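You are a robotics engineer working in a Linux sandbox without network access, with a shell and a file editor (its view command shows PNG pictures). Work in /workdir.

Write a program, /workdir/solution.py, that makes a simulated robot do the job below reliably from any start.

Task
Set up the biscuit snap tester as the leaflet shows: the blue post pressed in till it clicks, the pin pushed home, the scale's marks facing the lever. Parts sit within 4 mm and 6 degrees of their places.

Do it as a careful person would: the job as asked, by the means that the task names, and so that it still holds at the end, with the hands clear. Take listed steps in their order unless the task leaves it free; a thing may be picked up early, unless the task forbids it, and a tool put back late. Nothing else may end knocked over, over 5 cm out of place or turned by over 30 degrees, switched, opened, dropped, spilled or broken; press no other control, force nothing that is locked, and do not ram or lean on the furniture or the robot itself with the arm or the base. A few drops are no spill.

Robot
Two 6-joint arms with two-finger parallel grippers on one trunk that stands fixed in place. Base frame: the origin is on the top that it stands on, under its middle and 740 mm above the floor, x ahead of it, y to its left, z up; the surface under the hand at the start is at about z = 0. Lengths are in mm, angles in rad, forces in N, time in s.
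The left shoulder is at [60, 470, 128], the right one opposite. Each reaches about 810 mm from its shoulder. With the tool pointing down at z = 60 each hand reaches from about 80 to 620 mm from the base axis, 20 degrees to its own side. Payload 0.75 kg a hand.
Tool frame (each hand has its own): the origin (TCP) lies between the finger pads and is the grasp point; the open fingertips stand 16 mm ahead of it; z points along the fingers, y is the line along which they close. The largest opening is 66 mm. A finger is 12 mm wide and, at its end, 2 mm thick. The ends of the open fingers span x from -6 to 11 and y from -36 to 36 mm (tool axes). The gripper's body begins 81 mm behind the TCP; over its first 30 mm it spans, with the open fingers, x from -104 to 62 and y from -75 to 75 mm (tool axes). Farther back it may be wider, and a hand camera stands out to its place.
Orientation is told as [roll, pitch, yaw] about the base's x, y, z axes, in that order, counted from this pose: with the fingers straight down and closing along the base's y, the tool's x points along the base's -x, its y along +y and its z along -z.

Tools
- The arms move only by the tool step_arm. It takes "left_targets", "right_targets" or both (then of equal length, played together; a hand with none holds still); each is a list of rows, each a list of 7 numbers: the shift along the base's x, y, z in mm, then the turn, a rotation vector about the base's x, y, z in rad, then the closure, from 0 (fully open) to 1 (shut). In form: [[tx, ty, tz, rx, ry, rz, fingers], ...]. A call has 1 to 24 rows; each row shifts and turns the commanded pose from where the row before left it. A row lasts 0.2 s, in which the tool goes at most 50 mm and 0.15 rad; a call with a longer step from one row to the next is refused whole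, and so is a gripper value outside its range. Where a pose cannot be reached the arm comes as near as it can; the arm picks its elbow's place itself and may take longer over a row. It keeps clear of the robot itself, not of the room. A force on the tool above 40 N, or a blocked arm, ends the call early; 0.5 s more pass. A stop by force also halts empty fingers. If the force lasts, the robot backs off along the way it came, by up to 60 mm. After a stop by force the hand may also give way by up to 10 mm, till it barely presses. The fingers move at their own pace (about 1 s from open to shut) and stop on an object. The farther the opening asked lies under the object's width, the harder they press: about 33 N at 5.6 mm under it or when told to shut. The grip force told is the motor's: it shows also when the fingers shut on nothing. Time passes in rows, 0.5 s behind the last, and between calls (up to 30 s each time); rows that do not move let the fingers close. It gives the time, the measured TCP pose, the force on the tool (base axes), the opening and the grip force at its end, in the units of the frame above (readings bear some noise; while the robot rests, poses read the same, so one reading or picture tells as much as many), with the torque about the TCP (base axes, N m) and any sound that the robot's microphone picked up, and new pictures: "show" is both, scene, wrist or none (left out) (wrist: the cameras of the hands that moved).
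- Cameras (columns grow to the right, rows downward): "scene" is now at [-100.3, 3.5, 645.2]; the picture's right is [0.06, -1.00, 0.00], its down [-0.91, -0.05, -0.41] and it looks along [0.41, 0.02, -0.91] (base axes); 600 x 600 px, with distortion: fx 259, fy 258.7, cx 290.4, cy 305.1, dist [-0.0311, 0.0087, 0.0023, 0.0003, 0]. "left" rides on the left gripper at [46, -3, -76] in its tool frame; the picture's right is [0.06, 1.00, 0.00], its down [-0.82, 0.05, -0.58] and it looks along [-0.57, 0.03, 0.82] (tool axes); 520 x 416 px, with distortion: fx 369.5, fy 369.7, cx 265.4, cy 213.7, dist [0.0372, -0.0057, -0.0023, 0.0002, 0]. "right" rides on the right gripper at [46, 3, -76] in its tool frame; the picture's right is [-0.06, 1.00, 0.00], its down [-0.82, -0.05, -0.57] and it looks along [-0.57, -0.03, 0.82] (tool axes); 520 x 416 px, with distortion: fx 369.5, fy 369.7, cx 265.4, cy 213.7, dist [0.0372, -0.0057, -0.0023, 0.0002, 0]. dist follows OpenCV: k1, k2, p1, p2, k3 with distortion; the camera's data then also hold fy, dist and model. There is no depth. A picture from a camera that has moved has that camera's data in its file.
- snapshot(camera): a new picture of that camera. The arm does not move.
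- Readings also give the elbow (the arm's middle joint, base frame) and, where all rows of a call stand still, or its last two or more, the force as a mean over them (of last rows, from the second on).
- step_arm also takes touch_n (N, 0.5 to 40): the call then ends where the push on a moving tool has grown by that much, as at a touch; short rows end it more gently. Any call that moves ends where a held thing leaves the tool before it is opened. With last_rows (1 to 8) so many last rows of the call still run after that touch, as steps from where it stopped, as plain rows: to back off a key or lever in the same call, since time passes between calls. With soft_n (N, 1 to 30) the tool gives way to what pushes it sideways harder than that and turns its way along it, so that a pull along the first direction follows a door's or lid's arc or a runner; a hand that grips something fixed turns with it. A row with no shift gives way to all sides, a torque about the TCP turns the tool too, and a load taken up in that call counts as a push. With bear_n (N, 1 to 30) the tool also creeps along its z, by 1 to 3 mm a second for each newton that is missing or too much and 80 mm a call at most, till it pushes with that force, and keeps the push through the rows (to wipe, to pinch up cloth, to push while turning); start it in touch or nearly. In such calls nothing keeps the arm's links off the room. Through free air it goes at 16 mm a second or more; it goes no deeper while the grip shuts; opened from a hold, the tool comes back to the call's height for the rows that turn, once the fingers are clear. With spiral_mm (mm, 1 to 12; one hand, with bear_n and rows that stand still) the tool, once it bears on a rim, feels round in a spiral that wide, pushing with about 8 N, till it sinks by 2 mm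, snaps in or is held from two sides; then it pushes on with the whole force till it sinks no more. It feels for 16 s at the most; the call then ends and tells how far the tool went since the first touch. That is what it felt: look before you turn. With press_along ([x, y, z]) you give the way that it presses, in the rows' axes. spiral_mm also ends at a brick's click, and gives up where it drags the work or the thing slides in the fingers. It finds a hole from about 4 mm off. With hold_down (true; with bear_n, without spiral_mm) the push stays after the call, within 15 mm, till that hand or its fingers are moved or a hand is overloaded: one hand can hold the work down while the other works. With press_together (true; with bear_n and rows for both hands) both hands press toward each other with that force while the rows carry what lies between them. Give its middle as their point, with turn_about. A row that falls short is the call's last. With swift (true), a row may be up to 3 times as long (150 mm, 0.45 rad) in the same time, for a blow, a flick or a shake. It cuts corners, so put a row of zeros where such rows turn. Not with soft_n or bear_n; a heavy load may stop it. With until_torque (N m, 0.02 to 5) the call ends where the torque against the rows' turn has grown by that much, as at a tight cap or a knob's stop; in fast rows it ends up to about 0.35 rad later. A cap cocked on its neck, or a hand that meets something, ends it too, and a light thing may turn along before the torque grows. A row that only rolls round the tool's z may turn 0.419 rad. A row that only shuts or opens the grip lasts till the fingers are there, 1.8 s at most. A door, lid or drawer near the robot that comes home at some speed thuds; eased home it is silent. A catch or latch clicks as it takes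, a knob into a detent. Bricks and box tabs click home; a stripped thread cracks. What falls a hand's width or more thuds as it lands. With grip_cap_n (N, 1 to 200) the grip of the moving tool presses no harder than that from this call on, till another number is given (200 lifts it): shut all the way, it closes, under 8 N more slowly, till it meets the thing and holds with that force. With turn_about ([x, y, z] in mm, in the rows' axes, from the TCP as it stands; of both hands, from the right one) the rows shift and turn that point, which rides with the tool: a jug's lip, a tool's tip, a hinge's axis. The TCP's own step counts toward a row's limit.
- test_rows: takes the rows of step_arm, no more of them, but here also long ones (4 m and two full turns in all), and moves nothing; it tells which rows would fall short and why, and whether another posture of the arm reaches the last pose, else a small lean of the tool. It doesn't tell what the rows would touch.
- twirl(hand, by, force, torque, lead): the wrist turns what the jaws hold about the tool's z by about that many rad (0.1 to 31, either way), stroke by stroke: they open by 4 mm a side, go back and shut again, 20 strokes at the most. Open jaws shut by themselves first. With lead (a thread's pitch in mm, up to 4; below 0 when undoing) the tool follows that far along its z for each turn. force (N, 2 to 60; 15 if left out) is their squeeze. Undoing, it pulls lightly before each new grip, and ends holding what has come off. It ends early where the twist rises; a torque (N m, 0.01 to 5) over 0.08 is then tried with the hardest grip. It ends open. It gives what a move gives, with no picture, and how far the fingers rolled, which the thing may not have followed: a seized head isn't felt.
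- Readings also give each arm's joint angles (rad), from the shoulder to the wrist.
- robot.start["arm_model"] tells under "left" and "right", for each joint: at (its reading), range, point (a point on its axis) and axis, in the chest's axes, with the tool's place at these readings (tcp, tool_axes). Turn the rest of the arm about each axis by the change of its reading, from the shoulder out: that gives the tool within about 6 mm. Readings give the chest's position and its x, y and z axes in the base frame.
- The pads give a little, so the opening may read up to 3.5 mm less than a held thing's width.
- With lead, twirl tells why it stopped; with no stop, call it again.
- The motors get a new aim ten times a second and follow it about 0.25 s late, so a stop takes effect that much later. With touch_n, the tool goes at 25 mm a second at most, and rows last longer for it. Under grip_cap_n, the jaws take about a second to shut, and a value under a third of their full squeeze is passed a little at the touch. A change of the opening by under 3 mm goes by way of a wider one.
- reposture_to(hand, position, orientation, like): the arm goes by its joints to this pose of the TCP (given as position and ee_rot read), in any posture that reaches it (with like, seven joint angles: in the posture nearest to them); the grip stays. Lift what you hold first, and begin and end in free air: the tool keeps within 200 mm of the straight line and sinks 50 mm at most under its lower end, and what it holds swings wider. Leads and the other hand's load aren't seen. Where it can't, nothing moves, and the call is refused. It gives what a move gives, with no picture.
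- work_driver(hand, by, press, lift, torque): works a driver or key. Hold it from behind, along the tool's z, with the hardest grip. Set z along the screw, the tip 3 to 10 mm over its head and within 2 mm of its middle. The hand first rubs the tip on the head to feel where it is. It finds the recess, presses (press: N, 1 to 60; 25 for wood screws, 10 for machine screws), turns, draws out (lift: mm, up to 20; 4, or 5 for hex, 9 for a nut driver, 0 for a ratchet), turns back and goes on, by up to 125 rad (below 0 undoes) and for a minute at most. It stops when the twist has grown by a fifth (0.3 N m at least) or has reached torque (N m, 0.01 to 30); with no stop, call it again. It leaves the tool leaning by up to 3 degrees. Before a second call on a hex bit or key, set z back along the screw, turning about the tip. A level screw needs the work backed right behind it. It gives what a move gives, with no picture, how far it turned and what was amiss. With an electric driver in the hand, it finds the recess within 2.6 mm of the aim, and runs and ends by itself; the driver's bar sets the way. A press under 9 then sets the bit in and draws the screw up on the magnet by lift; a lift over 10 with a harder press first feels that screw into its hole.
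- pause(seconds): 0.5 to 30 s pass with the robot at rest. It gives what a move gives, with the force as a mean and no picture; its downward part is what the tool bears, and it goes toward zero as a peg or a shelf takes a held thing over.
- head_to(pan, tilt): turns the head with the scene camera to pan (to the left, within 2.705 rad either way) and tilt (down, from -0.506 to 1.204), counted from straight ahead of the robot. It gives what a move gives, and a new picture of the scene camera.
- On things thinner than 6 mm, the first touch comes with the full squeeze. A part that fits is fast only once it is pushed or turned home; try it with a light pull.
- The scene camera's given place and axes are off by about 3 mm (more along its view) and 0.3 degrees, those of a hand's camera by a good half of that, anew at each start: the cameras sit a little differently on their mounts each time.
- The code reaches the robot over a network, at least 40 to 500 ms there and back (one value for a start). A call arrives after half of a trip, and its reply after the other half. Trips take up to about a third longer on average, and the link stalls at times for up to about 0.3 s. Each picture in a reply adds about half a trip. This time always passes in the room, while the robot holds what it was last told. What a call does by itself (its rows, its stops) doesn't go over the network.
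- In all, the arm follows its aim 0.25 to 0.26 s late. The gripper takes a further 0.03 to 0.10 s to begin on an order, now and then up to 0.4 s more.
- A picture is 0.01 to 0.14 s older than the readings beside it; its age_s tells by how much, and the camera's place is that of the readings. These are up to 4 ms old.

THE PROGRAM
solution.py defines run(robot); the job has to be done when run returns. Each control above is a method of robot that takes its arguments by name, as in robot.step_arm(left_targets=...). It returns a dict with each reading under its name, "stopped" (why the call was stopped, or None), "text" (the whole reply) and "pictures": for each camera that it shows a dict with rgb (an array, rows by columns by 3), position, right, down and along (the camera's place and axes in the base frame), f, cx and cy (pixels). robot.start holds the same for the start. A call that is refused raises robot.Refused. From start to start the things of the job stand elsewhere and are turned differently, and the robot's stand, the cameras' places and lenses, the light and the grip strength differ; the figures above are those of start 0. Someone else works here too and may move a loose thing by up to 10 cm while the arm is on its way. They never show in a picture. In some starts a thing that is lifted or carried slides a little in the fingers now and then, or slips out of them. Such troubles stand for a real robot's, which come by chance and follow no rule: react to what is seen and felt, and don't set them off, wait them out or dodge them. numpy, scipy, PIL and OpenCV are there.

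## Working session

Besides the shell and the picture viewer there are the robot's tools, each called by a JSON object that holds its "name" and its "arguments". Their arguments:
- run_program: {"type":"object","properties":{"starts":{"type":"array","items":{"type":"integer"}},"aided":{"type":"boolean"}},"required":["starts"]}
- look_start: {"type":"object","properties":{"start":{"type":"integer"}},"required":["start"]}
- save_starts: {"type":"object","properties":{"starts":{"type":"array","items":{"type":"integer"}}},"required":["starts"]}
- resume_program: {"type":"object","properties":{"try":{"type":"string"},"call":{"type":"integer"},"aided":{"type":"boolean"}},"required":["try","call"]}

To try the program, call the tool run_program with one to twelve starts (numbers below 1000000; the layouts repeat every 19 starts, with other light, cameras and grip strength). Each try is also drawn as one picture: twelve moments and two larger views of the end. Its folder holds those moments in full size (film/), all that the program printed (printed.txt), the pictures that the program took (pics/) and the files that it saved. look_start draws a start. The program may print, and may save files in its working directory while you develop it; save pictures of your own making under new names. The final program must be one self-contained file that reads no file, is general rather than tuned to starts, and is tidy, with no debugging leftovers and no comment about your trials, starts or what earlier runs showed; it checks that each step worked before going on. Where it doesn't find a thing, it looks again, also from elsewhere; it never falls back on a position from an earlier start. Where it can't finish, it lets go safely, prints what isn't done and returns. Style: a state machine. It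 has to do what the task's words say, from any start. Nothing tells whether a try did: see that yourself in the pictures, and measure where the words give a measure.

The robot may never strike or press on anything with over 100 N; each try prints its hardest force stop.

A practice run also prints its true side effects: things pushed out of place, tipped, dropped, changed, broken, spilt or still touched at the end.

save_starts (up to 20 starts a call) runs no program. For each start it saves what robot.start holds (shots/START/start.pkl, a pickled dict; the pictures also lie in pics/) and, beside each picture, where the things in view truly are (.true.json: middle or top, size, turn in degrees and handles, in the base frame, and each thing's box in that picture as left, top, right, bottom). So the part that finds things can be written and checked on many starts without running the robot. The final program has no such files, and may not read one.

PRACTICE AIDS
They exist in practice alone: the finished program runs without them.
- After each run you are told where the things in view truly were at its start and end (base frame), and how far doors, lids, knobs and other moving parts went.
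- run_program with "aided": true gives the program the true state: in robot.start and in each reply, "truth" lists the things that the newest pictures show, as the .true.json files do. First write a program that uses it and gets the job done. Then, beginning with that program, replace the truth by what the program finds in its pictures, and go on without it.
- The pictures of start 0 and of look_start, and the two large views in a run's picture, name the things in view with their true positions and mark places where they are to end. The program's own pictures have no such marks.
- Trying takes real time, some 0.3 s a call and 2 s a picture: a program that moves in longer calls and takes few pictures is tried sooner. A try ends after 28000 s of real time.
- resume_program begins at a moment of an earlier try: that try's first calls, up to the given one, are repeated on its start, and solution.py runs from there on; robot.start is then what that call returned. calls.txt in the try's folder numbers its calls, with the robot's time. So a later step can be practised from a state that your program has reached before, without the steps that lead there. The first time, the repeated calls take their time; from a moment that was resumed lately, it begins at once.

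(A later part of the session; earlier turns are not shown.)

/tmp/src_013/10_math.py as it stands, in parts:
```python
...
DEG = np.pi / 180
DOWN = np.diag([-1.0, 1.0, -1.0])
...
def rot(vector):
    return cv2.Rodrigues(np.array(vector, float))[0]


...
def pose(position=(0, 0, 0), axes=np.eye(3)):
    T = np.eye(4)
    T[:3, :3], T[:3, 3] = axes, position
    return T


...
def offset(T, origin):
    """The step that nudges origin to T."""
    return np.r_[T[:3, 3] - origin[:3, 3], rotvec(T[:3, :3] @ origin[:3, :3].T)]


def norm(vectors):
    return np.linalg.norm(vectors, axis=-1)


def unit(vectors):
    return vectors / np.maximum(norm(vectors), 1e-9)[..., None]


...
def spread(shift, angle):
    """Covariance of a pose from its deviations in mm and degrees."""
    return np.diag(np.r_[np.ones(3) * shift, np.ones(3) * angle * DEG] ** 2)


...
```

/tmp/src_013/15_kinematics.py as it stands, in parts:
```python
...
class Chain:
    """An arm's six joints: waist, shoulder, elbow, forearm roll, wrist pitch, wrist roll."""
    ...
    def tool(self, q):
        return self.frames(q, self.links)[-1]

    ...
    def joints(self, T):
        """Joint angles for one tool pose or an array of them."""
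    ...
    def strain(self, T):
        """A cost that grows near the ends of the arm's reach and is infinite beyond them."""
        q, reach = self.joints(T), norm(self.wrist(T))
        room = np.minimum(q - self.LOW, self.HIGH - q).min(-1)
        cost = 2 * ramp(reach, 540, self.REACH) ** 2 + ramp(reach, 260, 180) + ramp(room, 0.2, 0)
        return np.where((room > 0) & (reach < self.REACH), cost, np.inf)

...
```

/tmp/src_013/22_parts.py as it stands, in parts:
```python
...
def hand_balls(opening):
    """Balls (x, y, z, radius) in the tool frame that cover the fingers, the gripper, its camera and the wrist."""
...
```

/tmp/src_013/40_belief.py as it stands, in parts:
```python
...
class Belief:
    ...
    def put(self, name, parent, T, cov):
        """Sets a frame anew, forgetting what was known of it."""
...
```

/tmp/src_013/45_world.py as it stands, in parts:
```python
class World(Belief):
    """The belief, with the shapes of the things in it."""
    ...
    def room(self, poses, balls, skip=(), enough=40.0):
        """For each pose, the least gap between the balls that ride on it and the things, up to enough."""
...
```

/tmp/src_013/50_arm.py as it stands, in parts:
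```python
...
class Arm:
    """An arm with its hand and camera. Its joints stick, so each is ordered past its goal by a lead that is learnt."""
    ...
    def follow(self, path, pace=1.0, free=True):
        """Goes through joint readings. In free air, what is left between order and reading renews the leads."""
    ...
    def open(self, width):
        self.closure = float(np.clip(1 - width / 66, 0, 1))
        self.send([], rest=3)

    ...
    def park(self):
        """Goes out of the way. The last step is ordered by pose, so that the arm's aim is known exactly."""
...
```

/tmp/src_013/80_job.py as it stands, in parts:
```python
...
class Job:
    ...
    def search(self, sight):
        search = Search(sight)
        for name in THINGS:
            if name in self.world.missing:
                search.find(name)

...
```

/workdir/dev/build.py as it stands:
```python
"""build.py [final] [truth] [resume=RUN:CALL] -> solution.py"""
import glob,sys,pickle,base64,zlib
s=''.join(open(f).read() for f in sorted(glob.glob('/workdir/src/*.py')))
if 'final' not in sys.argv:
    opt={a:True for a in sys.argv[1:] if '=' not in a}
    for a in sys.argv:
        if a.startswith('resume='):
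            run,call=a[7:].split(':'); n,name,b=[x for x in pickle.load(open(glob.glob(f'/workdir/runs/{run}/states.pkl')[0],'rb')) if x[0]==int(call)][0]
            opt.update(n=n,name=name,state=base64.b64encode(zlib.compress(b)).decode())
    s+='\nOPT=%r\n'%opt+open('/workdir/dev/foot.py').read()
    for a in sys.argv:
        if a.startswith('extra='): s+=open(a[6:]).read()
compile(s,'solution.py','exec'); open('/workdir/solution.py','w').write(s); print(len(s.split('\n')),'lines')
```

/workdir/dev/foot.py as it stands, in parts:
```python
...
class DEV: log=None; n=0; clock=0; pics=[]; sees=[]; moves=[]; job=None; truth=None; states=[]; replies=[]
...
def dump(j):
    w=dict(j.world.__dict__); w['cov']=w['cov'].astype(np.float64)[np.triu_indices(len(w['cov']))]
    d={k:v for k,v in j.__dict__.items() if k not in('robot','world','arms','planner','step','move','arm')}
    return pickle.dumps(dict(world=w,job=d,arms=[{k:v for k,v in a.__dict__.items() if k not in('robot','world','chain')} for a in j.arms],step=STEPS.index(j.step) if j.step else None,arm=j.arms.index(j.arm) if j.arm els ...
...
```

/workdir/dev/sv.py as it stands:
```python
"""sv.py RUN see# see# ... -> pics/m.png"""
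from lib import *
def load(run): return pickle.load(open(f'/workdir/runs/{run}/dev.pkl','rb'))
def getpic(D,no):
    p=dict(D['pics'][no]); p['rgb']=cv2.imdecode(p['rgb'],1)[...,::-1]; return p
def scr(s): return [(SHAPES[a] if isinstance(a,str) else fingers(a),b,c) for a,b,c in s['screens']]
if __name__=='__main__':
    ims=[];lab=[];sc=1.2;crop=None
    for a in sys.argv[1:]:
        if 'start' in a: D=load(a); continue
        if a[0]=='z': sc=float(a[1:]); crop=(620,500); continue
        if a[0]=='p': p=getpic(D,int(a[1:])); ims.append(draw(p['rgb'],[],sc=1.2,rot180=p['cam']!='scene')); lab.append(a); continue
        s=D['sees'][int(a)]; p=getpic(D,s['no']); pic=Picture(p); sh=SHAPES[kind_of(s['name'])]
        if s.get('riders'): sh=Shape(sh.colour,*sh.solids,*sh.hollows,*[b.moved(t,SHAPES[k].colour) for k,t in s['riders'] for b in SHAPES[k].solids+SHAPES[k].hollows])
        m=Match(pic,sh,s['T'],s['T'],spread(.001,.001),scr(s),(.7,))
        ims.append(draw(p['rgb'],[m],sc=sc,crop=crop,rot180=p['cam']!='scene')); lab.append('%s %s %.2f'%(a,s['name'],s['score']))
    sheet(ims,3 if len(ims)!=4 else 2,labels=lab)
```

```bash
cd /workdir; cat > dev/xb.py <<'E'

def run(robot):
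    DEV.log=open('log.txt','w'); w=World(); a=Arm(robot,w,'left'); b=Arm(robot,w,'right'); b.park()
    rng=np.random.default_rng(int(robot.start['pictures']['scene']['f']*1000)); out=[]; t0=time.time()
    a.follow([a.chain.joints(pose((280,300,260),DOWN))])
    while time.time()-t0<240:
        k=rng.random()
        c,r,an=((60,470),rng.uniform(80,270),rng.uniform(-2,1)) if k<.65 else ((0,0),rng.uniform(60,220),rng.uniform(-.8,1.9))
        R=rot(Z*rng.uniform(0,6.28))@DOWN@rot(-Y*rng.uniform(-45,45)*DEG)
        Ts=np.array([pose((c[0]+r*np.cos(an),c[1]+r*np.sin(an),z),R) for z in np.linspace(220,20,19)])
        ok=np.isfinite(a.chain.strain(Ts))
        if ok.sum()<4: continue
        i=ok.argmax(); j=i+(np.r_[ok[i:],False]).argmin(); Ts=Ts[i:j]
        P=[a.chain.tool(q) for q in np.linspace(a.order,a.chain.joints(Ts[0]),7)]+list(Ts[1:])
        rows=[[*offset(q,p).tolist(),.3] for p,q in zip(P,P[1:])]
        try: r=robot.test_rows(left_targets=rows); out.append((Ts,r['text']))
        except robot.Refused as e: out.append((Ts,'REF '+str(e)))
    pickle.dump(out,open('body.pkl','wb')); print(len(out))
E
python3 dev/build.py extra=dev/xb.py; dev/lp 013_start13 8 130 | grep -v -E "plan|CHOOSE|open|shut" | cut -c1-150 | head -120
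```

```text
2096 lines
9 #1 p5 base .63 s1 l1780 [2.1 1.5 2 .6 .2 .1]
11 cal [.6 .2 -.2 0 1.7 4.6] [4.9 -.1 1]
11 APPROACH cup left
13 #4 p7 cup .93 s1 l1133 [-4.8 -.8 1 .1 0 -.3]
13 GRASP cup left
15 trim 1 c .3 [-.3 .5 -6.3 .2 -.2 .3] -> [.9 0 .5 0 -.1 .1]
17 #5 p8 cup .86 s1 l1328 [.1 .2 -.2 0 -.5 .1]
18 trim 1 c .5 [0 -.4 -5.1 0 .2 .1] -> [.5 -.2 -.3 -.4 -.4 .3]
20 CARRY cup left
22 #7 p9 cup .64 s3 l1225 [-.3 -.5 1.2 -.5 .5 -.1]
22 FIT cup left
23 trim 1 c .5 [-1.5 3.2 -.9 4.1 -.1 -.1] -> [.8 .5 -.3 .5 -.1 -.2]
24 #11 p10 cup .65 s0 l1209 [0 .1 .1 .3 .1 0]
26 trim 2 c .4 [.5 .2 3.7 .6 0 -.2] -> [-.4 -.3 -.4 -.2 .1 .1]
27 push [-2.9 -2.9 12.7 -5.4 2.3 -.1]
28 push [-.3 -.2 6.8 -5.3 2.4 -.2]
29 push [0 -.1 7.1 -5.2 2.4 -.2]
30 push [-.6 -.3 .9 .1 .1 -.1]
31 push [-.6 -.3 .6 -.2 .3 0]
32 #15 p11 cup .71 s1 l1145 [-.2 0 .2 0 .2 -.1]
32 RELEASE cup left
36 CHECK cup left
37 #20 p12 cup .87 s2 l1106 [-.4 -.3 .9 -.1 .5 .1]
37 seat [-.3 -.2 .6 -.1 .4 0]
37 APPROACH support 1 left
39 #22 p13 support 1 .93 s1 l564 [.3 -.2 -.8 -.1 .4 .9]
39 #23 p13 support 2 .91 s0 l279 [-.2 -.5 -.2 .1 .1 -.9]
39 #24 p13 rest .00 s0 l0 [.6 0 0 0 0 .3]
39 #25 p13 guide .92 s0 l238 [-1.2 1 .2 .1 -.1 -.7]
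39 #26 p13 biscuit .00 s0 l0 [0 0 0 0 0 0]
39 #27 p13 leaflet .97 s2 l263 [-.2 -2.3 .2 0 -.2 .7]
39 GRASP support 1 left
41 trim 1 c .3 [-2.7 0 -5.2 -.3 -.2 .4] -> [.5 -.1 .6 0 1 .4]
43 #28 p14 support 1 .93 s1 l781 [0 -.2 .7 -.1 .3 .1]
44 trim 1 c .6 [-.7 .7 -4.5 .2 .3 -.1] -> [0 .4 -.2 -.1 -.7 -.1]
46 CARRY support 1 left
48 #29 p15 support 1 .88 s0 l743 [-.2 -.2 -.1 -.3 0 .1]
48 #31 p15 base+ .95 s0 l1300 [0 -.1 0 -.1 0 0]
48 #32 p15 cup .91 s2 l663 [0 .2 -.1 .8 0 -.1]
48 FIT support 1 left
50 trim 2 c .4 [1.6 .2 11.3 8.6 -3.5 .2] -> [-.6 .2 -.6 .1 .1 -.3]
51 #34 p16 support 1 .86 s1 l743 [0 .2 -.1 .2 0 .1]
51 #36 p16 base+ .92 s0 l1378 [0 0 .1 0 0 0]
51 #37 p16 cup .93 s0 l533 [0 0 -.1 0 0 -.1]
55 trim 4 c .5 [-.7 -.2 3.3 .2 0 -.2] -> [.3 -.4 .7 -.1 -.1 0]
56 push [-1.5 -1 10 -8.7 3 .3]
57 push [.7 0 9.6 -8.9 3.3 0]
58 push [2.2 .1 1.4 -1.7 .5 0]
59 push [.5 -.4 -.1 .1 .1 -.2]
60 #39 p17 support 1 .84 s6 l685 [0 .3 0 .4 .3 .4]
60 #41 p17 base+ .92 s0 l1250 [-.2 -.1 .1 .1 .1 .1]
60 #42 p17 cup .86 s1 l720 [0 -.2 -.2 -.3 -.2 0]
60 #43 p17 base .89 s3 l737 [-.3 -.1 .2 .4 .3 .1]
60 RELEASE support 1 left
64 CHECK support 1 left
65 #44 p18 base+ .94 s0 l2106 [.4 -.1 .1 0 -.1 0]
65 #45 p18 cup .87 s1 l1049 [.1 .1 .1 .4 0 0]
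65 #46 p18 base .88 s1 l1269 [.2 -.1 -.1 -.2 0 0]
65 #47 p18 support 1 .91 s0 l517 [0 -.3 .1 -.3 0 .1]
65 seat [0 -.3 .1 -.3 0 .1]
65 APPROACH support 2 left
67 #48 p19 support 2 .92 s2 l658 [.9 .8 .6 .6 0 -.1]
67 #49 p19 rest .00 s0 l0 [0 0 0 0 0 0]
67 #50 p19 biscuit .00 s0 l0 [0 0 0 0 0 0]
67 #51 p19 leaflet .98 s9 l296 [0 -3.4 -.6 -.3 -.1 .4]
70 #52 p20 support 2 .93 s5 l663 [.3 .1 .5 -1.1 .3 0]
70 #53 p20 rest .92 s0 l296 [.1 -.7 -.4 -.1 .2 .1]
70 #54 p20 biscuit .72 s4 l373 [-.1 -.8 -1.3 -.2 -1.3 0]
70 #55 p20 leaflet .97 s3 l138 [-2.9 .6 .2 -.1 -.1 .5]
70 GRASP support 2 left
73 trim 1 c .5 [-1.6 -.9 -7.1 0 -.3 -.3] -> [1.2 .7 .4 .1 .1 .1]
75 #56 p21 support 2 .85 s1 l978 [.3 .5 .5 .4 0 0]
76 trim 1 c .8 [-.6 -1.1 -3.1 .4 .6 -.2] -> [-.3 .5 -.5 0 .6 -.1]
78 CARRY support 2 left
80 #58 p22 support 2 .87 s1 l884 [-1 0 -.2 .2 0 0]
80 #60 p22 base++ .88 s0 l1179 [.2 -.3 0 -.1 -.2 0]
80 #61 p22 cup .90 s1 l269 [.1 -.4 -.3 0 -.2 .1]
80 #62 p22 support 1 .94 s1 l472 [0 .4 .2 .1 .1 -.2]
80 FIT support 2 left
82 trim 2 c .6 [-3.8 -.6 11.3 8.8 3.9 -.3] -> [-.2 -.8 .9 .2 -.4 0]
83 #64 p23 support 2 .86 s0 l884 [0 0 0 0 -.1 0]
83 #66 p23 base++ .90 s1 l1223 [-.1 .4 -.2 .2 0 .1]
83 #67 p23 cup .88 s0 l406 [-.2 -.1 .1 0 -.1 .1]
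83 #68 p23 support 1 .93 s0 l529 [.1 .3 -.2 0 0 -.1]
85 trim 2 c .6 [.2 -1.6 4.9 .2 -.4 0] -> [.1 0 .2 .4 -.7 -.1]
86 push [3.4 -.6 11.7 -9 -3.5 0]
87 push [-.4 .4 9.3 -8.9 -3.2 .2]
88 push [-.4 .3 1 -1.7 -.2 .1]
89 push [0 .6 -.1 -.1 .2 .2]
90 #70 p24 support 2 .87 s2 l710 [.1 -.1 -.1 -.3 -.1 .1]
90 #72 p24 base++ .86 s0 l1259 [-.1 -.1 -.2 0 -.1 -.1]
90 #73 p24 cup .80 s1 l437 [0 -.7 .2 0 0 0]
90 #74 p24 support 1 .88 s1 l539 [0 .5 -.2 0 -.2 0]
90 RELEASE support 2 left
94 CHECK support 2 left
95 #76 p25 base++ .74 s4 l2194 [.4 1 -.2 .6 -.2 -.1]
95 #78 p25 cup .86 s2 l601 [.2 -.3 0 -.5 -.2 0]
95 #79 p25 support 1 .91 s0 l375 [.1 .1 0 0 0 -.1]
95 #80 p25 base .64 s8 l1239 [.4 .8 -.4 .7 .1 0]
95 #81 p25 support 2 .91 s1 l539 [.2 -.1 .3 -.5 0 .3]
95 seat [.2 0 .2 -.4 0 .2]
95 APPROACH guide left
97 #82 p26 guide .92 s3 l760 [-.5 -1.5 -.9 -.1 -.1 -.4]
97 #83 p26 base .76 s1 l1004 [-.3 -1.7 -.6 -.2 .1 -.2]
97 #84 p26 pivot .90 s0 l139 [-.3 .1 .1 0 0 -.1]
97 #85 p26 leaflet .94 s6 l136 [1.2 .2 2.1 0 -.2 -.1]
97 GRASP guide left
99 trim 1 c .6 [-1.6 .1 -5.5 -.2 .2 .2] -> [-.4 -.9 0 0 .1 .1]
101 #86 p27 guide .83 s1 l1499 [-.1 -.5 .2 0 -.1 -.4]
102 trim 1 c .3 [-1.6 0 -3.7 .1 -.1 0] -> [.2 .2 .3 .1 .3 .1]
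104 CARRY guide left
106 #88 p28 guide .81 s0 l1474 [0 .3 .1 -.2 -.1 -.1]
106 #90 p28 base++ .99 s0 l476 [-.1 -.6 .4 0 .1 -.1]
106 #91 p28 support 1 .00 s0 l0 [0 0 0 0 0 0]
106 #92 p28 support 2 .00 s0 l0 [0 0 0 0 0 0]
106 FIT guide left
109 trim 3 c 9.4 [-1.2 1.3 9.1 4.4 -8.1 0] -> [-14.1 -4.9 -11.6 1.5 -2.3 .2]
110 #94 p29 guide .74 s24 l1538 [-.6 .4 1.4 .6 .8 -.1]
110 #97 p29 base++ .99 s0 l359 [-.2 .1 -.1 .1 .1 0]
110 #98 p29 support 1 .00 s0 l0 [0 0 0 0 0 0]
```

{"name": "run_program", "arguments": {"starts": [17,3], "aided": true}}

```text
start 17: the program ran to its end; ended at 102 s after 673 calls; force stops 0; side effects: none; picture: runs/014_start17/film.png
truly, at the start (base frame, mm): tester base middle [220.0, 136.0, 10.0], turned -98.0 degrees; guide post middle [373.0, 383.0, 43.0], turned -61.0 degrees; biscuit support middle [206.0, 485.0, 23.0], turned 146.0 degrees; biscuit support middle [374.0, 160.0, 23.0], turned -141.0 degrees; crumb cup middle [577.0, 453.0, 14.0], turned 63.0 degrees; scale plate middle [41.0, 318.0, 50.0], turned -62.0 degrees; finger biscuit middle [404.0, 462.0, 19.0], turned -65.0 degrees; lever arm middle [356.0, -179.0, 37.0], turned -89.0 degrees; pivot pin middle [288.0, -112.0, 34.0], turned -89.0 degrees; weight carrier middle [203.0, -389.0, 30.0], turned 28.0 degrees; large weight middle [398.0, 20.0, 6.0], turned -70.0 degrees; medium weight middle [163.0, -303.0, 6.0], turned -5.0 degrees; small weight middle [204.0, -127.0, 5.0], turned -48.0 degrees; pivot post middle [251.0, 385.0, 44.0], turned 167.0 degrees; lever holder middle [320.0, -176.0, 20.0], turned -89.0 degrees; leaflet middle [592.0, 158.0, 133.0], turned -89.0 degrees
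truly, at the end (base frame, mm): tester base middle [220.0, 136.0, 10.0], turned -98.0 degrees; guide post middle [373.0, 383.0, 43.0], turned -61.0 degrees; biscuit support middle [206.0, 485.0, 23.0], turned 146.0 degrees; biscuit support middle [374.0, 160.0, 23.0], turned -141.0 degrees; crumb cup middle [577.0, 453.0, 14.0], turned 63.0 degrees; scale plate middle [41.0, 318.0, 50.0], turned -62.0 degrees; finger biscuit middle [404.0, 462.0, 19.0], turned -65.0 degrees; lever arm middle [356.0, -179.0, 37.0], turned -89.0 degrees; pivot pin middle [288.0, -112.0, 34.0], turned -89.0 degrees; weight carrier middle [203.0, -389.0, 30.0], turned 28.0 degrees; large weight middle [398.0, 20.0, 6.0], turned -70.0 degrees; medium weight middle [163.0, -303.0, 6.0], turned -5.0 degrees; small weight middle [204.0, -127.0, 5.0], turned -48.0 degrees; pivot post middle [251.0, 385.0, 44.0], turned 167.0 degrees; biscuit rest middle [404.0, 462.0, 7.0], turned -65.0 degrees; leaflet middle [592.0, 158.0, 133.0], turned -89.0 degrees
670

start 3: the program ran to its end; ended at 47 s after 846 calls; force stops 0; side effects: none; picture: runs/014_start3/film.png
truly, at the start (base frame, mm): tester base middle [205.0, 48.0, 10.0], turned 109.0 degrees; guide post middle [219.0, 288.0, 43.0], turned -127.0 degrees; biscuit support middle [369.0, 2.0, 23.0], turned 70.0 degrees; biscuit support middle [57.0, 263.0, 23.0], turned -65.0 degrees; crumb cup middle [325.0, 561.0, 14.0], turned -153.0 degrees; scale plate middle [250.0, 557.0, 50.0], turned 62.0 degrees; finger biscuit middle [260.0, 445.0, 19.0], turned -99.0 degrees; lever arm middle [354.0, -315.0, 37.0], turned -92.0 degrees; pivot pin middle [291.0, -244.0, 34.0], turned -92.0 degrees; weight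 carrier middle [111.0, -326.0, 30.0], turned 136.0 degrees; large weight middle [452.0, -261.0, 6.0], turned 29.0 degrees; medium weight middle [152.0, -163.0, 6.0], turned 134.0 degrees; small weight middle [209.0, -153.0, 5.0], turned -6.0 degrees; pivot post middle [360.0, 323.0, 44.0], turned -17.0 degrees; leaflet middle [523.0, 12.0, 133.0], turned -82.0 degrees; lever holder middle [320.0, -310.0, 20.0], turned -92.0 degrees
truly, at the end (base frame, mm): tester base middle [205.0, 48.0, 10.0], turned 109.0 degrees; guide post middle [219.0, 288.0, 43.0], turned -127.0 degrees; biscuit support middle [369.0, 2.0, 23.0], turned 70.0 degrees; biscuit support middle [57.0, 263.0, 23.0], turned -65.0 degrees; crumb cup middle [325.0, 561.0, 14.0], turned -153.0 degrees; scale plate middle [250.0, 557.0, 50.0], turned 62.0 degrees; finger biscuit middle [260.0, 445.0, 19.0], turned -99.0 degrees; lever arm middle [354.0, -315.0, 37.0], turned -92.0 degrees; pivot pin middle [291.0, -244.0, 34.0], turned -92.0 degrees; weight carrier middle [111.0, -326.0, 30.0], turned 136.0 degrees; large weight middle [452.0, -261.0, 6.0], turned 29.0 degrees; medium weight middle [152.0, -163.0, 6.0], turned 134.0 degrees; small weight middle [209.0, -153.0, 5.0], turned -6.0 degrees; pivot post middle [360.0, 323.0, 44.0], turned -17.0 degrees; biscuit rest middle [260.0, 445.0, 7.0], turned -99.0 degrees; lever holder middle [320.0, -310.0, 20.0], turned -92.0 degrees
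843
```

```bash
cd /workdir; cat > /tmp/a.py <<'E'
import sys; sys.path.insert(0,'/workdir/dev')
from lib import *
from collections import Counter
out=sum([pickle.load(open(f,'rb')) for f in glob.glob('/workdir/runs/014*/body.pkl')],[])
print([t for _,t in out if 'body' in t][0][:700]); print(Counter(re.sub(r'[\d.]+','N',t)[:110] for _,t in out).most_common(6))
E
python3 /tmp/a.py; cat > /tmp/b.py <<'E'
import pickle,numpy as np,sys
np.set_printoptions(precision=1,suppress=True,linewidth=200)
D=pickle.load(open('/workdir/runs/%s/dev.pkl'%sys.argv[1],'rb'))
for m in D['moves']:
    if int(sys.argv[2])<=m['n']<=int(sys.argv[3]): print(m['n'],m['side'][0],'q',m['q'].round(2).tolist(),'want',(m['path'][-1]-m['q0'])*1e3,'lead',(m['o']-m['q'])*1e3,m['force'])
E
cp /tmp/b.py dev/mq.py; python3 dev/mq.py 013_start13 103 114; cd dev; python3 sv.py 013_start13 88 90 94 97
```

```text
left hand would fall short: row 23, 24 (row 23: the arm would meet the robot's body; short by 14.0 mm and 0.0 rad; no clear posture reaches the last pose from here; it does with the tool turned by [0.262, 0.035, -0.035] rad about the base axes)
[('every row is in reach', 904), ("left hand would fall short: row N, N, N, N, N, N, N (row N: the arm would meet the robot's body; short by N mm", 157), ("left hand would fall short: row N, N, N, N, N, N, N, N (row N: the arm would meet the robot's body; short by N", 66), ("left hand would fall short: row N, N, N, N (row N: the arm would meet the robot's body; short by N mm and N ra", 56), ("left hand would fall short: row N, N, N, N, N, N (row N: the arm would meet the robot's body; short by N mm an", 50), ("left hand would fall short: row N, N, N, N, N (row N: the arm would meet the robot's body; short by N mm and N", 49)]
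104 l q [-0.85, -0.03, 2.17, -0.16, 0.65, 0.36] want [ -0.  -45.4 -32.9  18.4  77.1 -23.1] lead [  0.6 -34.1 -14.6  -5.3   3.9  -2.4] [0.65, -0.51, -6.95]
105 l q [-1.11, 0.87, 0.69, -0.14, 1.28, 0.36] want [ -260.    883.  -1473.5    20.7   605.3     7.2] lead [ -0.4 -53.1  13.5  -4.1 -20.2   4.1] [7.68, -15.71, 0.64]
107 l q [-1.11, 1.05, 0.36, -0.14, 1.54, 0.33] want [   1.3  207.4 -388.3    0.   305.3  -45.6] lead [  3.2  13.8 -65.2  -0.6  30.5 -10.7] [-6.4, 11.82, -1.7]
108 l q [-1.11, 1.05, 0.38, -0.15, 1.51, 0.32] want [   0.   128.8 -262.8   -3.   116.8  -24.6] lead [   0.3  142.  -342.4   -3.7  169.1  -27.5] [5.41, -10.81, 6.09]
109 l q [-1.11, 0.95, 0.58, -0.14, 1.42, 0.34] want [   0.   128.9 -279.7    0.7  144.3  -18.6] lead [   0.4  351.2 -776.4   -3.   388.   -61.1] [7.69, -16.67, 4.68]
111 l q [-1.1, 0.82, 0.83, -0.16, 1.29, 0.37] want [   6.   164.4 -326.5  -19.   168.   -20.8] lead [    3.5   609.7 -1278.6   -11.1   650.2  -111.1] [9.31, -19.25, 6.16]
112 l q [-1.11, 0.64, 1.16, -0.17, 1.12, 0.38] want [   0.   218.3 -422.3    0.   230.2  -46.8] lead [    7.4   961.8 -1944.3     0.1  1004.4  -156.7] [9.04, -23.15, 9.95]
113 l q [-1.1, 0.44, 1.61, -0.15, 0.92, 0.41] want [   8.5  300.2 -553.6    7.   296.1  -36.8] lead [    0.4  1399.5 -2834.4   -15.   1436.8  -218.5] [5.19, -11.57, 9.7]
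114 l q [-1.11, 0.11, 2.22, -0.14, 0.58, 0.42] want [  -9.5  382.7 -781.5    0.   387.2  -54.3] lead [    0.5  2039.5 -4076.    -23.9  2089.5  -270.8] [7.12, -15.01, 21.29]
```

View /workdir/pics/m.png

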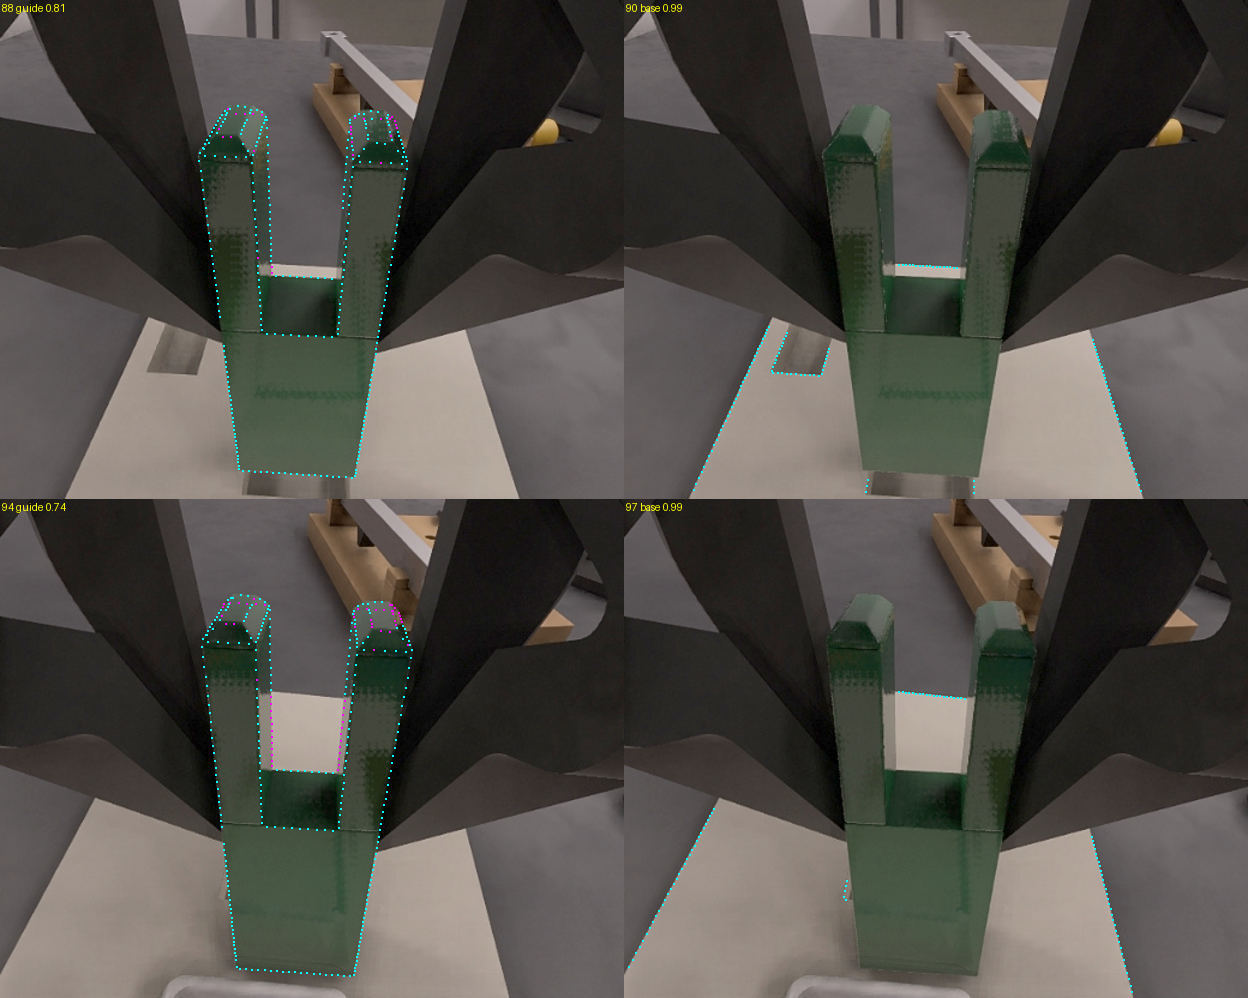

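```bash
cd /workdir; cat > /tmp/a.py <<'E'
import sys; sys.path.insert(0,'/workdir/dev')
from lib import *
out=sum([pickle.load(open(f,'rb')) for f in glob.glob('/workdir/runs/014*/body.pkl')],[])
good=[];bad=[];oth=0
for Ts,t in out:
    if t.startswith('every'): good+=list(Ts); continue
    m=re.search(r'\(row (\d+): ([^;]*)',t)
    if not m or 'body' not in m[2]: oth+=1; print(t[:150]) if oth<4 else 0; continue
    k=int(m[1])-6
    if k<0: continue
    good+=list(Ts[:k]); bad.append(Ts[k])
good,bad=np.array(good),np.array(bad); print(len(good),len(bad),oth)
pickle.dump((good,bad),open('/tmp/body.pkl','wb'))
w=World(); w.put('stand left',None,pose((60,470,0)),spread(0,0)); B=hand_balls(46)
for nm,sel in(('stand',lambda T:norm(T[:,:2,3]-(60,470))<265),('mast',lambda T:norm(T[:,:2,3]-(60,470))>=265)):
    g,b=good[sel(good)],bad[sel(bad)]
    rg,rb=w.room(g,B,enough=150.),w.room(b,B,enough=150.)
    print(nm,len(g),len(b),'bad room pct',np.percentile(rb,[0,10,50,75,90,100]),'good',np.percentile(rg,[0,1,5,25]))
    c=np.array((60,470) if nm=='stand' else (0,0))
    for T,r in sorted(zip(b,rb),key=lambda x:-x[1])[:12]:
        d=unit(np.r_[c-T[:2,3],0]); print('  r %.0f z %.0f room %.0f'%(norm(T[:2,3]-c),T[2,3],r),'toward in tool',(d@T[:3,:3]).round(2),Chain((60,470,128)).joints(T))
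E
python3 /tmp/a.py
```

```text
23402 607 0
stand 14933 459 bad room pct [-32.07 -10.78   6.62  20.36  31.92  50.31] good [-29.07  -2.71  11.59  44.65]
  r 153 z 87 room 50 toward in tool [-0.44  0.84  0.3 ] [-0.81 -0.21  2.43  0.32  1.44 -2.68]
  r 147 z 87 room 48 toward in tool [-0.62 -0.71  0.32] [ 0.39 -0.29  2.45 -0.22  1.4   2.73]
  r 154 z 76 room 47 toward in tool [ 0.35 -0.89  0.3 ] [-1.47 -0.11  2.44  0.38  1.44  0.42]
  r 148 z 87 room 45 toward in tool [ 0.66 -0.71  0.24] [ 0.56 -0.37  2.49  0.18  1.34  0.47]
  r 154 z 87 room 41 toward in tool [-0.18  0.98  0.11] [-0.15 -0.34  2.52  0.4   1.35 -2.46]
  r 244 z 53 room 40 toward in tool [-0.62  0.54 -0.57] [ 0.52 -0.34  2.78 -1.2   0.69 -1.09]
  r 171 z 42 room 40 toward in tool [0.05 1.   0.04] [-0.02 -0.09  2.56 -0.56  1.21 -0.54]
  r 135 z 87 room 40 toward in tool [-0.76  0.61  0.24] [-0.69 -0.45  2.53  0.14  1.33 -2.73]
  r 158 z 64 room 40 toward in tool [ 0.27 -0.95  0.14] [-1.26 -0.28  2.54  0.36  1.25  0.63]
  r 139 z 87 room 39 toward in tool [ 0.84 -0.5   0.19] [ 0.77 -0.48  2.54  0.09  1.3   0.37]
  r 180 z 53 room 39 toward in tool [-0.27 -0.95 -0.16] [ 0.07 -0.33  2.66  0.6   1.05  0.95]
  r 154 z 64 room 39 toward in tool [-0.57  0.76  0.31] [ 0.43 -0.19  2.47  0.26  1.32 -2.73]
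mast 8469 148 bad room pct [-52.22 -30.25 -15.66  -9.1   -3.56  33.98] good [-29.51 -17.12  -6.51  18.99]
  r 460 z 64 room 34 toward in tool [0.06 1.   0.06] [-0.15 -0.41  2.79 -1.35  0.44 -1.31]
  r 142 z 220 room 19 toward in tool [-0.25  0.95 -0.19] [-2.03  0.27  1.38  0.4   2.03  0.68]
  r 98 z 31 room 4 toward in tool [ 0.07 -1.    0.06] [-1.4   0.83  1.08 -0.24  1.87 -0.36]
  r 83 z 31 room 4 toward in tool [-0.68  0.69  0.24] [-1.43  0.68  1.25 -0.22  1.48  2.49]
  r 171 z 20 room 4 toward in tool [ 0.51  0.7  -0.49] [-1.62  1.09  0.65  0.7   1.74 -2.  ]
  r 90 z 53 room 2 toward in tool [0.18 0.97 0.13] [-1.35  0.39  1.77 -0.77  0.68 -1.76]
  r 134 z 87 room 2 toward in tool [ 0.54  0.78 -0.32] [-1.67  0.95  0.6   0.51  1.73 -1.81]
  r 88 z 53 room 1 toward in tool [-0.28  0.96  0.09] [-1.65  0.17  2.01 -0.35  0.82  1.19]
  r 95 z 42 room 1 toward in tool [0.39 0.92 0.07] [-1.45  0.48  1.53 -0.15  1.   -2.32]
  r 86 z 53 room -1 toward in tool [-0.14 -0.98  0.13] [-1.4   0.24  2.08 -1.12  0.3   1.41]
  r 99 z 20 room -1 toward in tool [ 0.38 -0.92  0.13] [-1.46  0.79  1.08 -0.07  1.59 -0.21]
  r 81 z 53 room -1 toward in tool [-0.51 -0.76  0.39] [-1.31  0.33  1.89 -0.87  0.72  1.59]
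```

```bash
cd /workdir; cat > /tmp/a.py <<'E'
import sys; sys.path.insert(0,'/workdir/dev')
from lib import *
good,bad=pickle.load(open('/tmp/body.pkl','rb')); B=hand_balls(46); ch=Chain((60,470,128))
def ax(T,zs): return T[:,None,:3,3]+np.array(zs)[None,:,None]*T[:,None,:3,2]
def col(P,c,h0,h1): return np.hypot(norm(P[...,:2]-c),P[...,2]-np.clip(P[...,2],h0,h1))
def ball(T): return B[:,:3]@np.swapaxes(T[:,:3,:3],1,2)+T[:,None,:3,3]
for nm,c in(('stand',(60,470)),('mast',(0,0))):
    sel=lambda T:(norm(T[:,:2,3]-(60,470))<275)==(nm=='stand')
    g,b=good[sel(good)],bad[sel(bad)]; res=[]
    F={}
    for h0,h1 in((0,0),(0,40),(0,80),(0,128),(128,128),(0,170),(0,600)):
        for z0,z1 in((-200,0),(-200,-60),(-200,-100),(-120,0),(-120,-60),(-80,-80),(-50,-50),(-60,0),(0,0)): F['ax',h0,h1,z0,z1]=lambda T,a=(h0,h1),z=(z0,z1):col(ax(T,np.linspace(*z,11)),c,*a).min(1)
        F['ball',h0,h1]=lambda T,a=(h0,h1):(col(ball(T),c,*a)-B[:,3]).min(1)
    for k,f in F.items():
        vb,vg=f(b),f(g); t=np.percentile(vb,97); res.append(((vg<t).mean().round(3),k,np.percentile(vb,[3,25,50,75,97,100]).round(),np.percentile(vg,[0,1]).round()))
    print(nm); [print(' ',*r) for r in sorted(res,key=lambda r:r[0])[:4]]
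E
python3 /tmp/a.py
```

```text
stand
  0.113 ('ax', 0, 40, -200, -60) [147. 160. 169. 179. 195. 311.] [141. 166.]
  0.113 ('ax', 0, 40, -120, -60) [147. 160. 169. 179. 195. 311.] [141. 166.]
  0.121 ('ax', 0, 40, -80, -80) [157. 172. 181. 190. 208. 324.] [152. 177.]
  0.131 ('ax', 0, 80, -200, -100) [139. 156. 167. 179. 197. 334.] [130. 159.]
mast
  0.288 ('ax', 0, 600, -120, -60) [ 28.  61.  76.  93. 109. 134.] [29. 45.]
  0.296 ('ax', 0, 600, -80, -80) [ 37.  63.  81.  97. 118. 137.] [41. 56.]
  0.323 ('ax', 0, 600, -120, 0) [ 28.  60.  71.  82. 107. 134.] [29. 45.]
  0.327 ('ax', 0, 600, -200, -60) [ 17.  53.  74.  89. 108. 134.] [ 3. 25.]
```

```bash
cd /workdir; cat > /tmp/a.py <<'E'
import sys; sys.path.insert(0,'/workdir/dev')
from lib import *
from scipy.optimize import least_squares
out=sum([pickle.load(open(f,'rb')) for f in glob.glob('/workdir/runs/014*/body.pkl')],[])
good,bad=pickle.load(open('/tmp/body.pkl','rb')); ch=Chain((60,470,128)); E=[]
for Ts,t in out:
    m=re.search(r'\(row (\d+): ([^;]*)',t)
    if m and int(m[1])>6 and norm(Ts[0,:2,3]-(60,470))<275: k=int(m[1])-6; E.append((Ts[k]+Ts[k-1])/2)
E=np.array(E); print(len(E)); q=ch.joints(E); print('q pct',np.percentile(q[:,:3],[0,10,50,90,100],axis=0).T)
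B=hand_balls(46)
def ball(T,B): return B[:,:3]@np.swapaxes(T[:,:3,:3],1,2)+T[:,None,:3,3]
def sd(P,x,kind):
    P=P-(60+x[3],470,0)
    if kind=='cyl': d=np.stack([norm(P[...,:2])-x[0],P[...,2]-x[1]],-1)
    else: d=np.stack([abs(P[...,0])-x[0],abs(P[...,1])-x[4],P[...,2]-x[1]],-1)
    return norm(np.maximum(d,0))+np.minimum(d.max(-1),0)-x[2]
PE=ball(E,B); g=good[norm(good[:,:2,3]-(60,470))<275]; PG=ball(g,B)
for kind in('cyl','box'):
  for x0 in([100,70,20,0,100],[50,100,60,0,50],[10,30,130,0,10]):
    f=lambda x:(sd(PE,x,kind)-B[:,3]).min(1)
    r=least_squares(f,x0,loss='soft_l1',f_scale=2); print(kind,r.x.round(),np.percentile(f(r.x),[0,5,25,75,95,99,100]).round(),np.percentile((sd(PG,r.x,kind)-B[:,3]).min(1),[0,1,5]).round())
E
python3 /tmp/a.py
```

```text
460
q pct [[-2.18 -1.7  -0.36  0.94  2.03]
 [-1.27 -1.03 -0.65 -0.31  0.39]
 [ 1.9   2.53  2.63  2.79  2.88]]
cyl [-785501. -737880. 1077844.       4.     100.] [-30. -16.  -8.   9.  19.  30.  70.] [-35. -10.   5.]
cyl [-1339423. -1258314.  1837898.        4.       50.] [-30. -16.  -8.   9.  19.  30.  70.] [-35. -10.   5.]
cyl [-432586. -406280.  593585.       4.      10.] [-30. -16.  -8.   9.  19.  30.  70.] [-35. -10.   5.]
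box [141. 152. -66.  32. 170.] [-25. -13.  -9.  10.  48.  76. 147.] [-28.  -7.   4.]
box [-20633. -20265.  34558.      9. -18712.] [-31. -18.  -7.  10.  21.  26.  46.] [-40. -11.   4.]
box [-114. -166.  357.    2. -119.] [-33. -16.  -7.  10.  25.  48.  75.] [-43.  -9.   6.]
```

```bash
cd /workdir; cat >> /tmp/a.py <<'E'
print('---')
import cv2
im=np.full((700,1400,3),255,np.uint8)
for k,(fx,fy) in enumerate([(lambda T,q:q[:,4]*300,lambda T,q:(q[:,2]-1.8)*600),(lambda T,q:norm(T[:,:2,3]-80*T[:,:2,2]-(60,470))*2+700,lambda T,q:(T[:,2,3]-80*T[:,2,2])*2)]):
    for S,c in((g[::2],(0,160,0)),(E,(0,0,255))):
        q=ch.joints(S)
        for x,y in zip(fx(S,q),fy(S,q)): cv2.circle(im,(int(x),699-int(y)),1+(c[2]>0),c,-1)
cv2.imwrite('/workdir/pics/m.png',im)
E
python3 /tmp/a.py | tail -1
```

```text
---
```

View /workdir/pics/m.png

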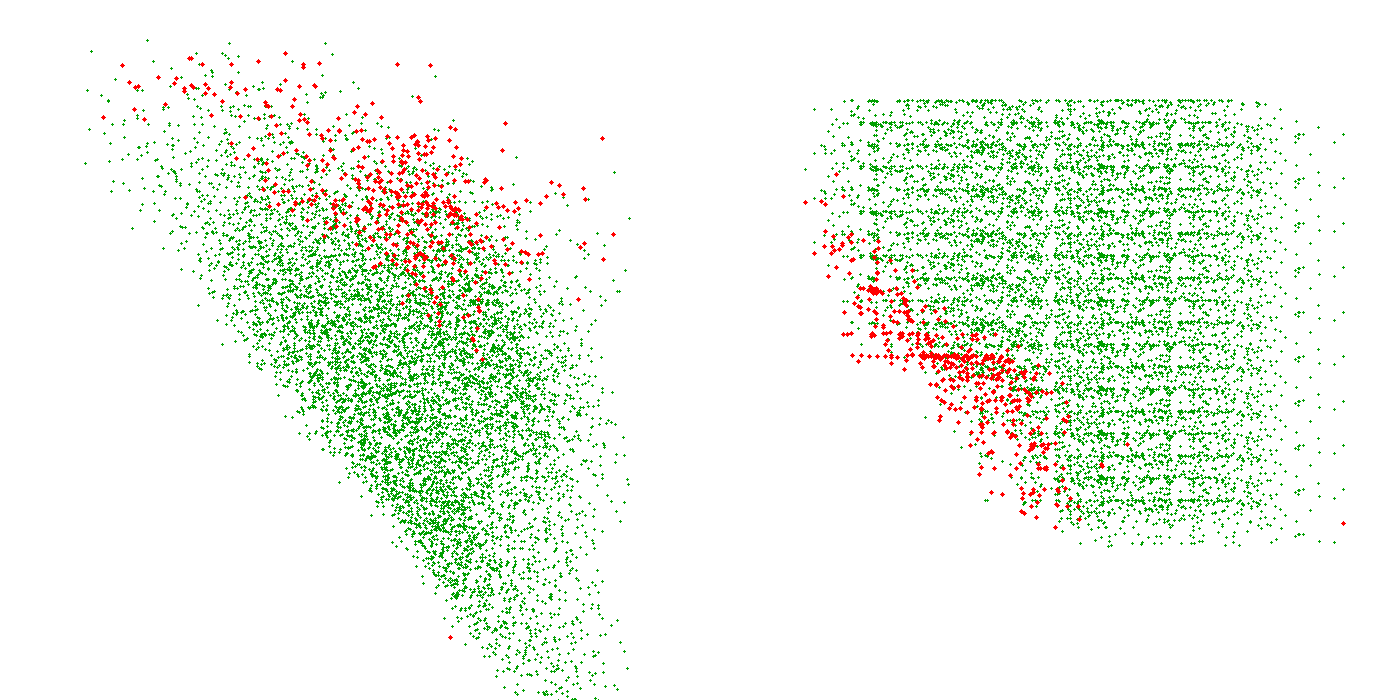

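```bash
cd /workdir; dev/lp 013_start4 190 275 | grep -v -E "CHOOSE|open|shut|support|guide" | cut -c1-130 | head -90
```

```text
191 #183 p46 lever .87 s2 l873 [-1.6 -.5 -.5 .5 0 .1]
191 #185 p46 base++++ .88 s0 l715 [-.4 .8 -.1 .1 .1 0]
191 #186 p46 pivot .83 s0 l199 [-.1 0 -.1 -.1 .1 0]
191 FIT lever right
194 trim 3 c 1.0 [5.8 2.2 9.7 0 -.6 0] -> [.3 -1 -1.8 0 -.3 0]
195 #191 p47 lever .86 s1 l875 [-1 -.1 -.3 -.2 0 0]
195 #193 p47 base++++ .89 s1 l733 [-.4 0 -.2 0 .2 0]
195 #194 p47 pivot .83 s0 l207 [-.2 0 0 0 .2 0]
196 trim 1 c .9 [-.1 -.9 2.1 -.2 -.4 0] -> [-.6 .4 -1.4 .1 -.2 -.1]
197 push [-5.4 .3 22.6 .1 -.1 -.2]
198 push [-5.8 .3 17.2 .2 .2 -.2]
199 push [-4.8 -.2 9.6 -.1 -.4 -.2]
200 #199 p48 lever .85 s1 l800 [-.4 0 -.4 0 .1 0]
200 #201 p48 base++++ .87 s0 l920 [.1 .2 -.3 -.1 0 0]
200 #202 p48 pivot .83 s1 l383 [-.4 0 -.6 -.1 -.1 -.1]
201 push [-6.3 -.4 7.1 -.2 .1 -.1]
202 push [-6.1 -.5 4.8 -.1 .2 0]
203 push [-5.8 -.5 2.9 0 .2 .1]
204 push [-5.5 .3 1.9 .2 .1 -.1]
205 push [-3.3 -.5 -.8 .1 -.3 0]
206 push [-3.1 -.6 -.9 .2 .5 -.1]
207 push [-3.2 -.9 -.7 .1 .6 -.1]
208 push [-3.1 -1 .5 .1 .6 -.1]
209 push [-3 -.7 .9 .1 .6 -.1]
210 !! step_arm None {'heard': 'pop'} []
210 push [1.3 -1.3 .2 -.1 -.4 0]
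210 RELEASE lever right
214 CHECK lever right
215 #207 p49 base++++ .76 s36 l1169 [-.9 1.7 -4.2 -.7 1.8 .7]
215 #209 p49 pivot .88 s23 l731 [-.7 -.6 .4 .2 2.2 -.6]
215 #213 p49 base .81 s2 l412 [.2 .1 .4 .6 -.2 -.1]
215 #214 p49 lever .83 s1 l964 [-.3 0 -.1 .5 -.2 -.6]
215 seat [1.1 0 -.1 .4 -.2 -.6]
215 PRESS_POST lever right
220 #216 p50 base .86 s0 l187 [.2 -1.1 0 -.1 0 -.3]
220 #218 p50 pivot .86 s58 l863 [.5 0 1.2 .3 3.4 0]
222 trim 2 c .5 [-8.8 7.5 -25.7 3.2 .7 -.9] -> [-1 .4 -.9 -.3 .3 .2]
223 !! step_arm None {'heard': 'snap'} []
223 push [336.3 114.4 112.5]
226 plan pin right w 18 lean 12 cost 3.2 [413.6 -254.9 46] spot None
226 APPROACH pin right
228 #220 p51 holder+ .76 s1 l1975 [.9 .3 -.1 .1 .2 .2]
228 #222 p51 pin .71 s10 l446 [.6 1.1 .3 -1.3 0 -2.6]
228 #223 p51 holder .84 s5 l1475 [-.8 0 .1 .6 -.2 .2]
228 #224 p51 pin .71 s2 l447 [.1 .2 -.2 -.5 0 -.1]
228 #226 p51 leaflet .86 s1 l242 [1.4 -3.1 -.5 .1 -.1 0]
228 plan pin right w 18 lean 11 cost 3.2 [415 -255.2 47.5] spot None
228 GRASP pin right
229 trim 0 c .9 [-1.1 -1.4 -4.7 0 0 0] -> [-1.1 -1.4 -4.7 0 0 0]
231 #227 p52 pin .70 s1 l495 [0 .4 -.3 -.1 0 -.1]
232 trim 1 c .6 [-1.2 -.1 -5.9 .2 .2 -.1] -> [.1 .2 .4 .6 .4 -.1]
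234 CARRY pin right
236 #229 p53 pin .88 s0 l376 [-.3 .1 -.1 -.2 0 -.2]
236 #231 p53 base++ .71 s4 l1593 [-.7 1.6 -1 0 -.3 0]
236 #233 p53 pivot .76 s43 l778 [-.2 -.2 -.7 -.2 -3.4 -.3]
236 #234 p53 lever .71 s3 l200 [-1.6 -.3 0 .1 0 .1]
236 #235 p53 base .61 s6 l608 [0 -1.2 -.8 .3 .3 -.7]
236 FIT pin right
238 trim 2 c .6 [3.4 -16.2 -7.3 0 -.6 -.3] -> [-.6 .7 0 -.3 .3 .1]
239 #236 p54 pin .88 s0 l380 [.1 -.2 .1 -.1 0 .2]
239 #238 p54 base++ .65 s22 l1755 [-.1 .8 -.8 1.6 .9 .2]
239 #240 p54 pivot .71 s45 l791 [.3 .4 -1.3 -.7 -3.3 -.4]
239 #241 p54 lever .63 s2 l172 [-.9 .4 -.2 -.1 0 .1]
239 #242 p54 base .57 s5 l745 [.4 -1.2 -.1 0 -.3 -.6]
242 trim 3 c .9 [-.4 -3.8 -.3 -.7 .1 .1] -> [-.5 .1 .5 0 .1 .2]
243 push [-.5 -37.9 .9 -.2 0 .1]
244 push [-1.1 -37.8 .1 -.2 .1 .3]
245 push [-1.4 -36.8 -.2 -.1 -.3 .8]
246 push [-1.8 -35.3 .2 0 -.2 .7]
247 push [-1.9 -26.3 -.6 .5 .3 .4]
248 push [-.7 -24.6 .7 .2 -.1 1.3]
249 push [-1.5 -14.4 1.3 .5 .3 .1]
250 push [-2 -6.5 .7 0 .3 -.2]
251 !! step_arm None {'heard': 'pop'} []
251 push [-2 -.2 .2 .3 .3 .1]
252 !! step_arm None {'heard': 'snap'} []
252 #243 p55 pin .79 s8 l169 [-.3 -1.1 -.5 0 0 0]
252 #245 p55 base++ .76 s3 l1048 [1.2 -.5 -.1 0 .1 -.4]
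252 #247 p55 pivot .56 s11 l710 [-.1 .8 -1.1 -.5 -1.4 0]
252 #248 p55 lever .00 s0 l0 [0 0 0 0 0 0]
252 RELEASE pin right
256 CHECK pin right
257 #250 p56 base++ .79 s1 l1442 [-.1 -.1 -.1 .2 .2 0]
257 #252 p56 pivot .74 s50 l819 [.2 .2 -.9 -.3 -3.5 -.2]
257 #253 p56 lever .77 s2 l383 [-1 .3 -.2 .2 -.2 .3]
257 #255 p56 pin .86 s17 l240 [-4.1 -.4 .1 -1.5 -.6 -.5]
257 seat [-4.2 0 -.7 -2.8 0 .1]
260 plan pin left w 18 lean 9 cost 2.3 [323.9 121.5 92.9] spot None
260 APPROACH pin left
262 #257 p57 pin .91 s1 l223 [-.2 1.1 -.7 -.7 .1 -.5]
```

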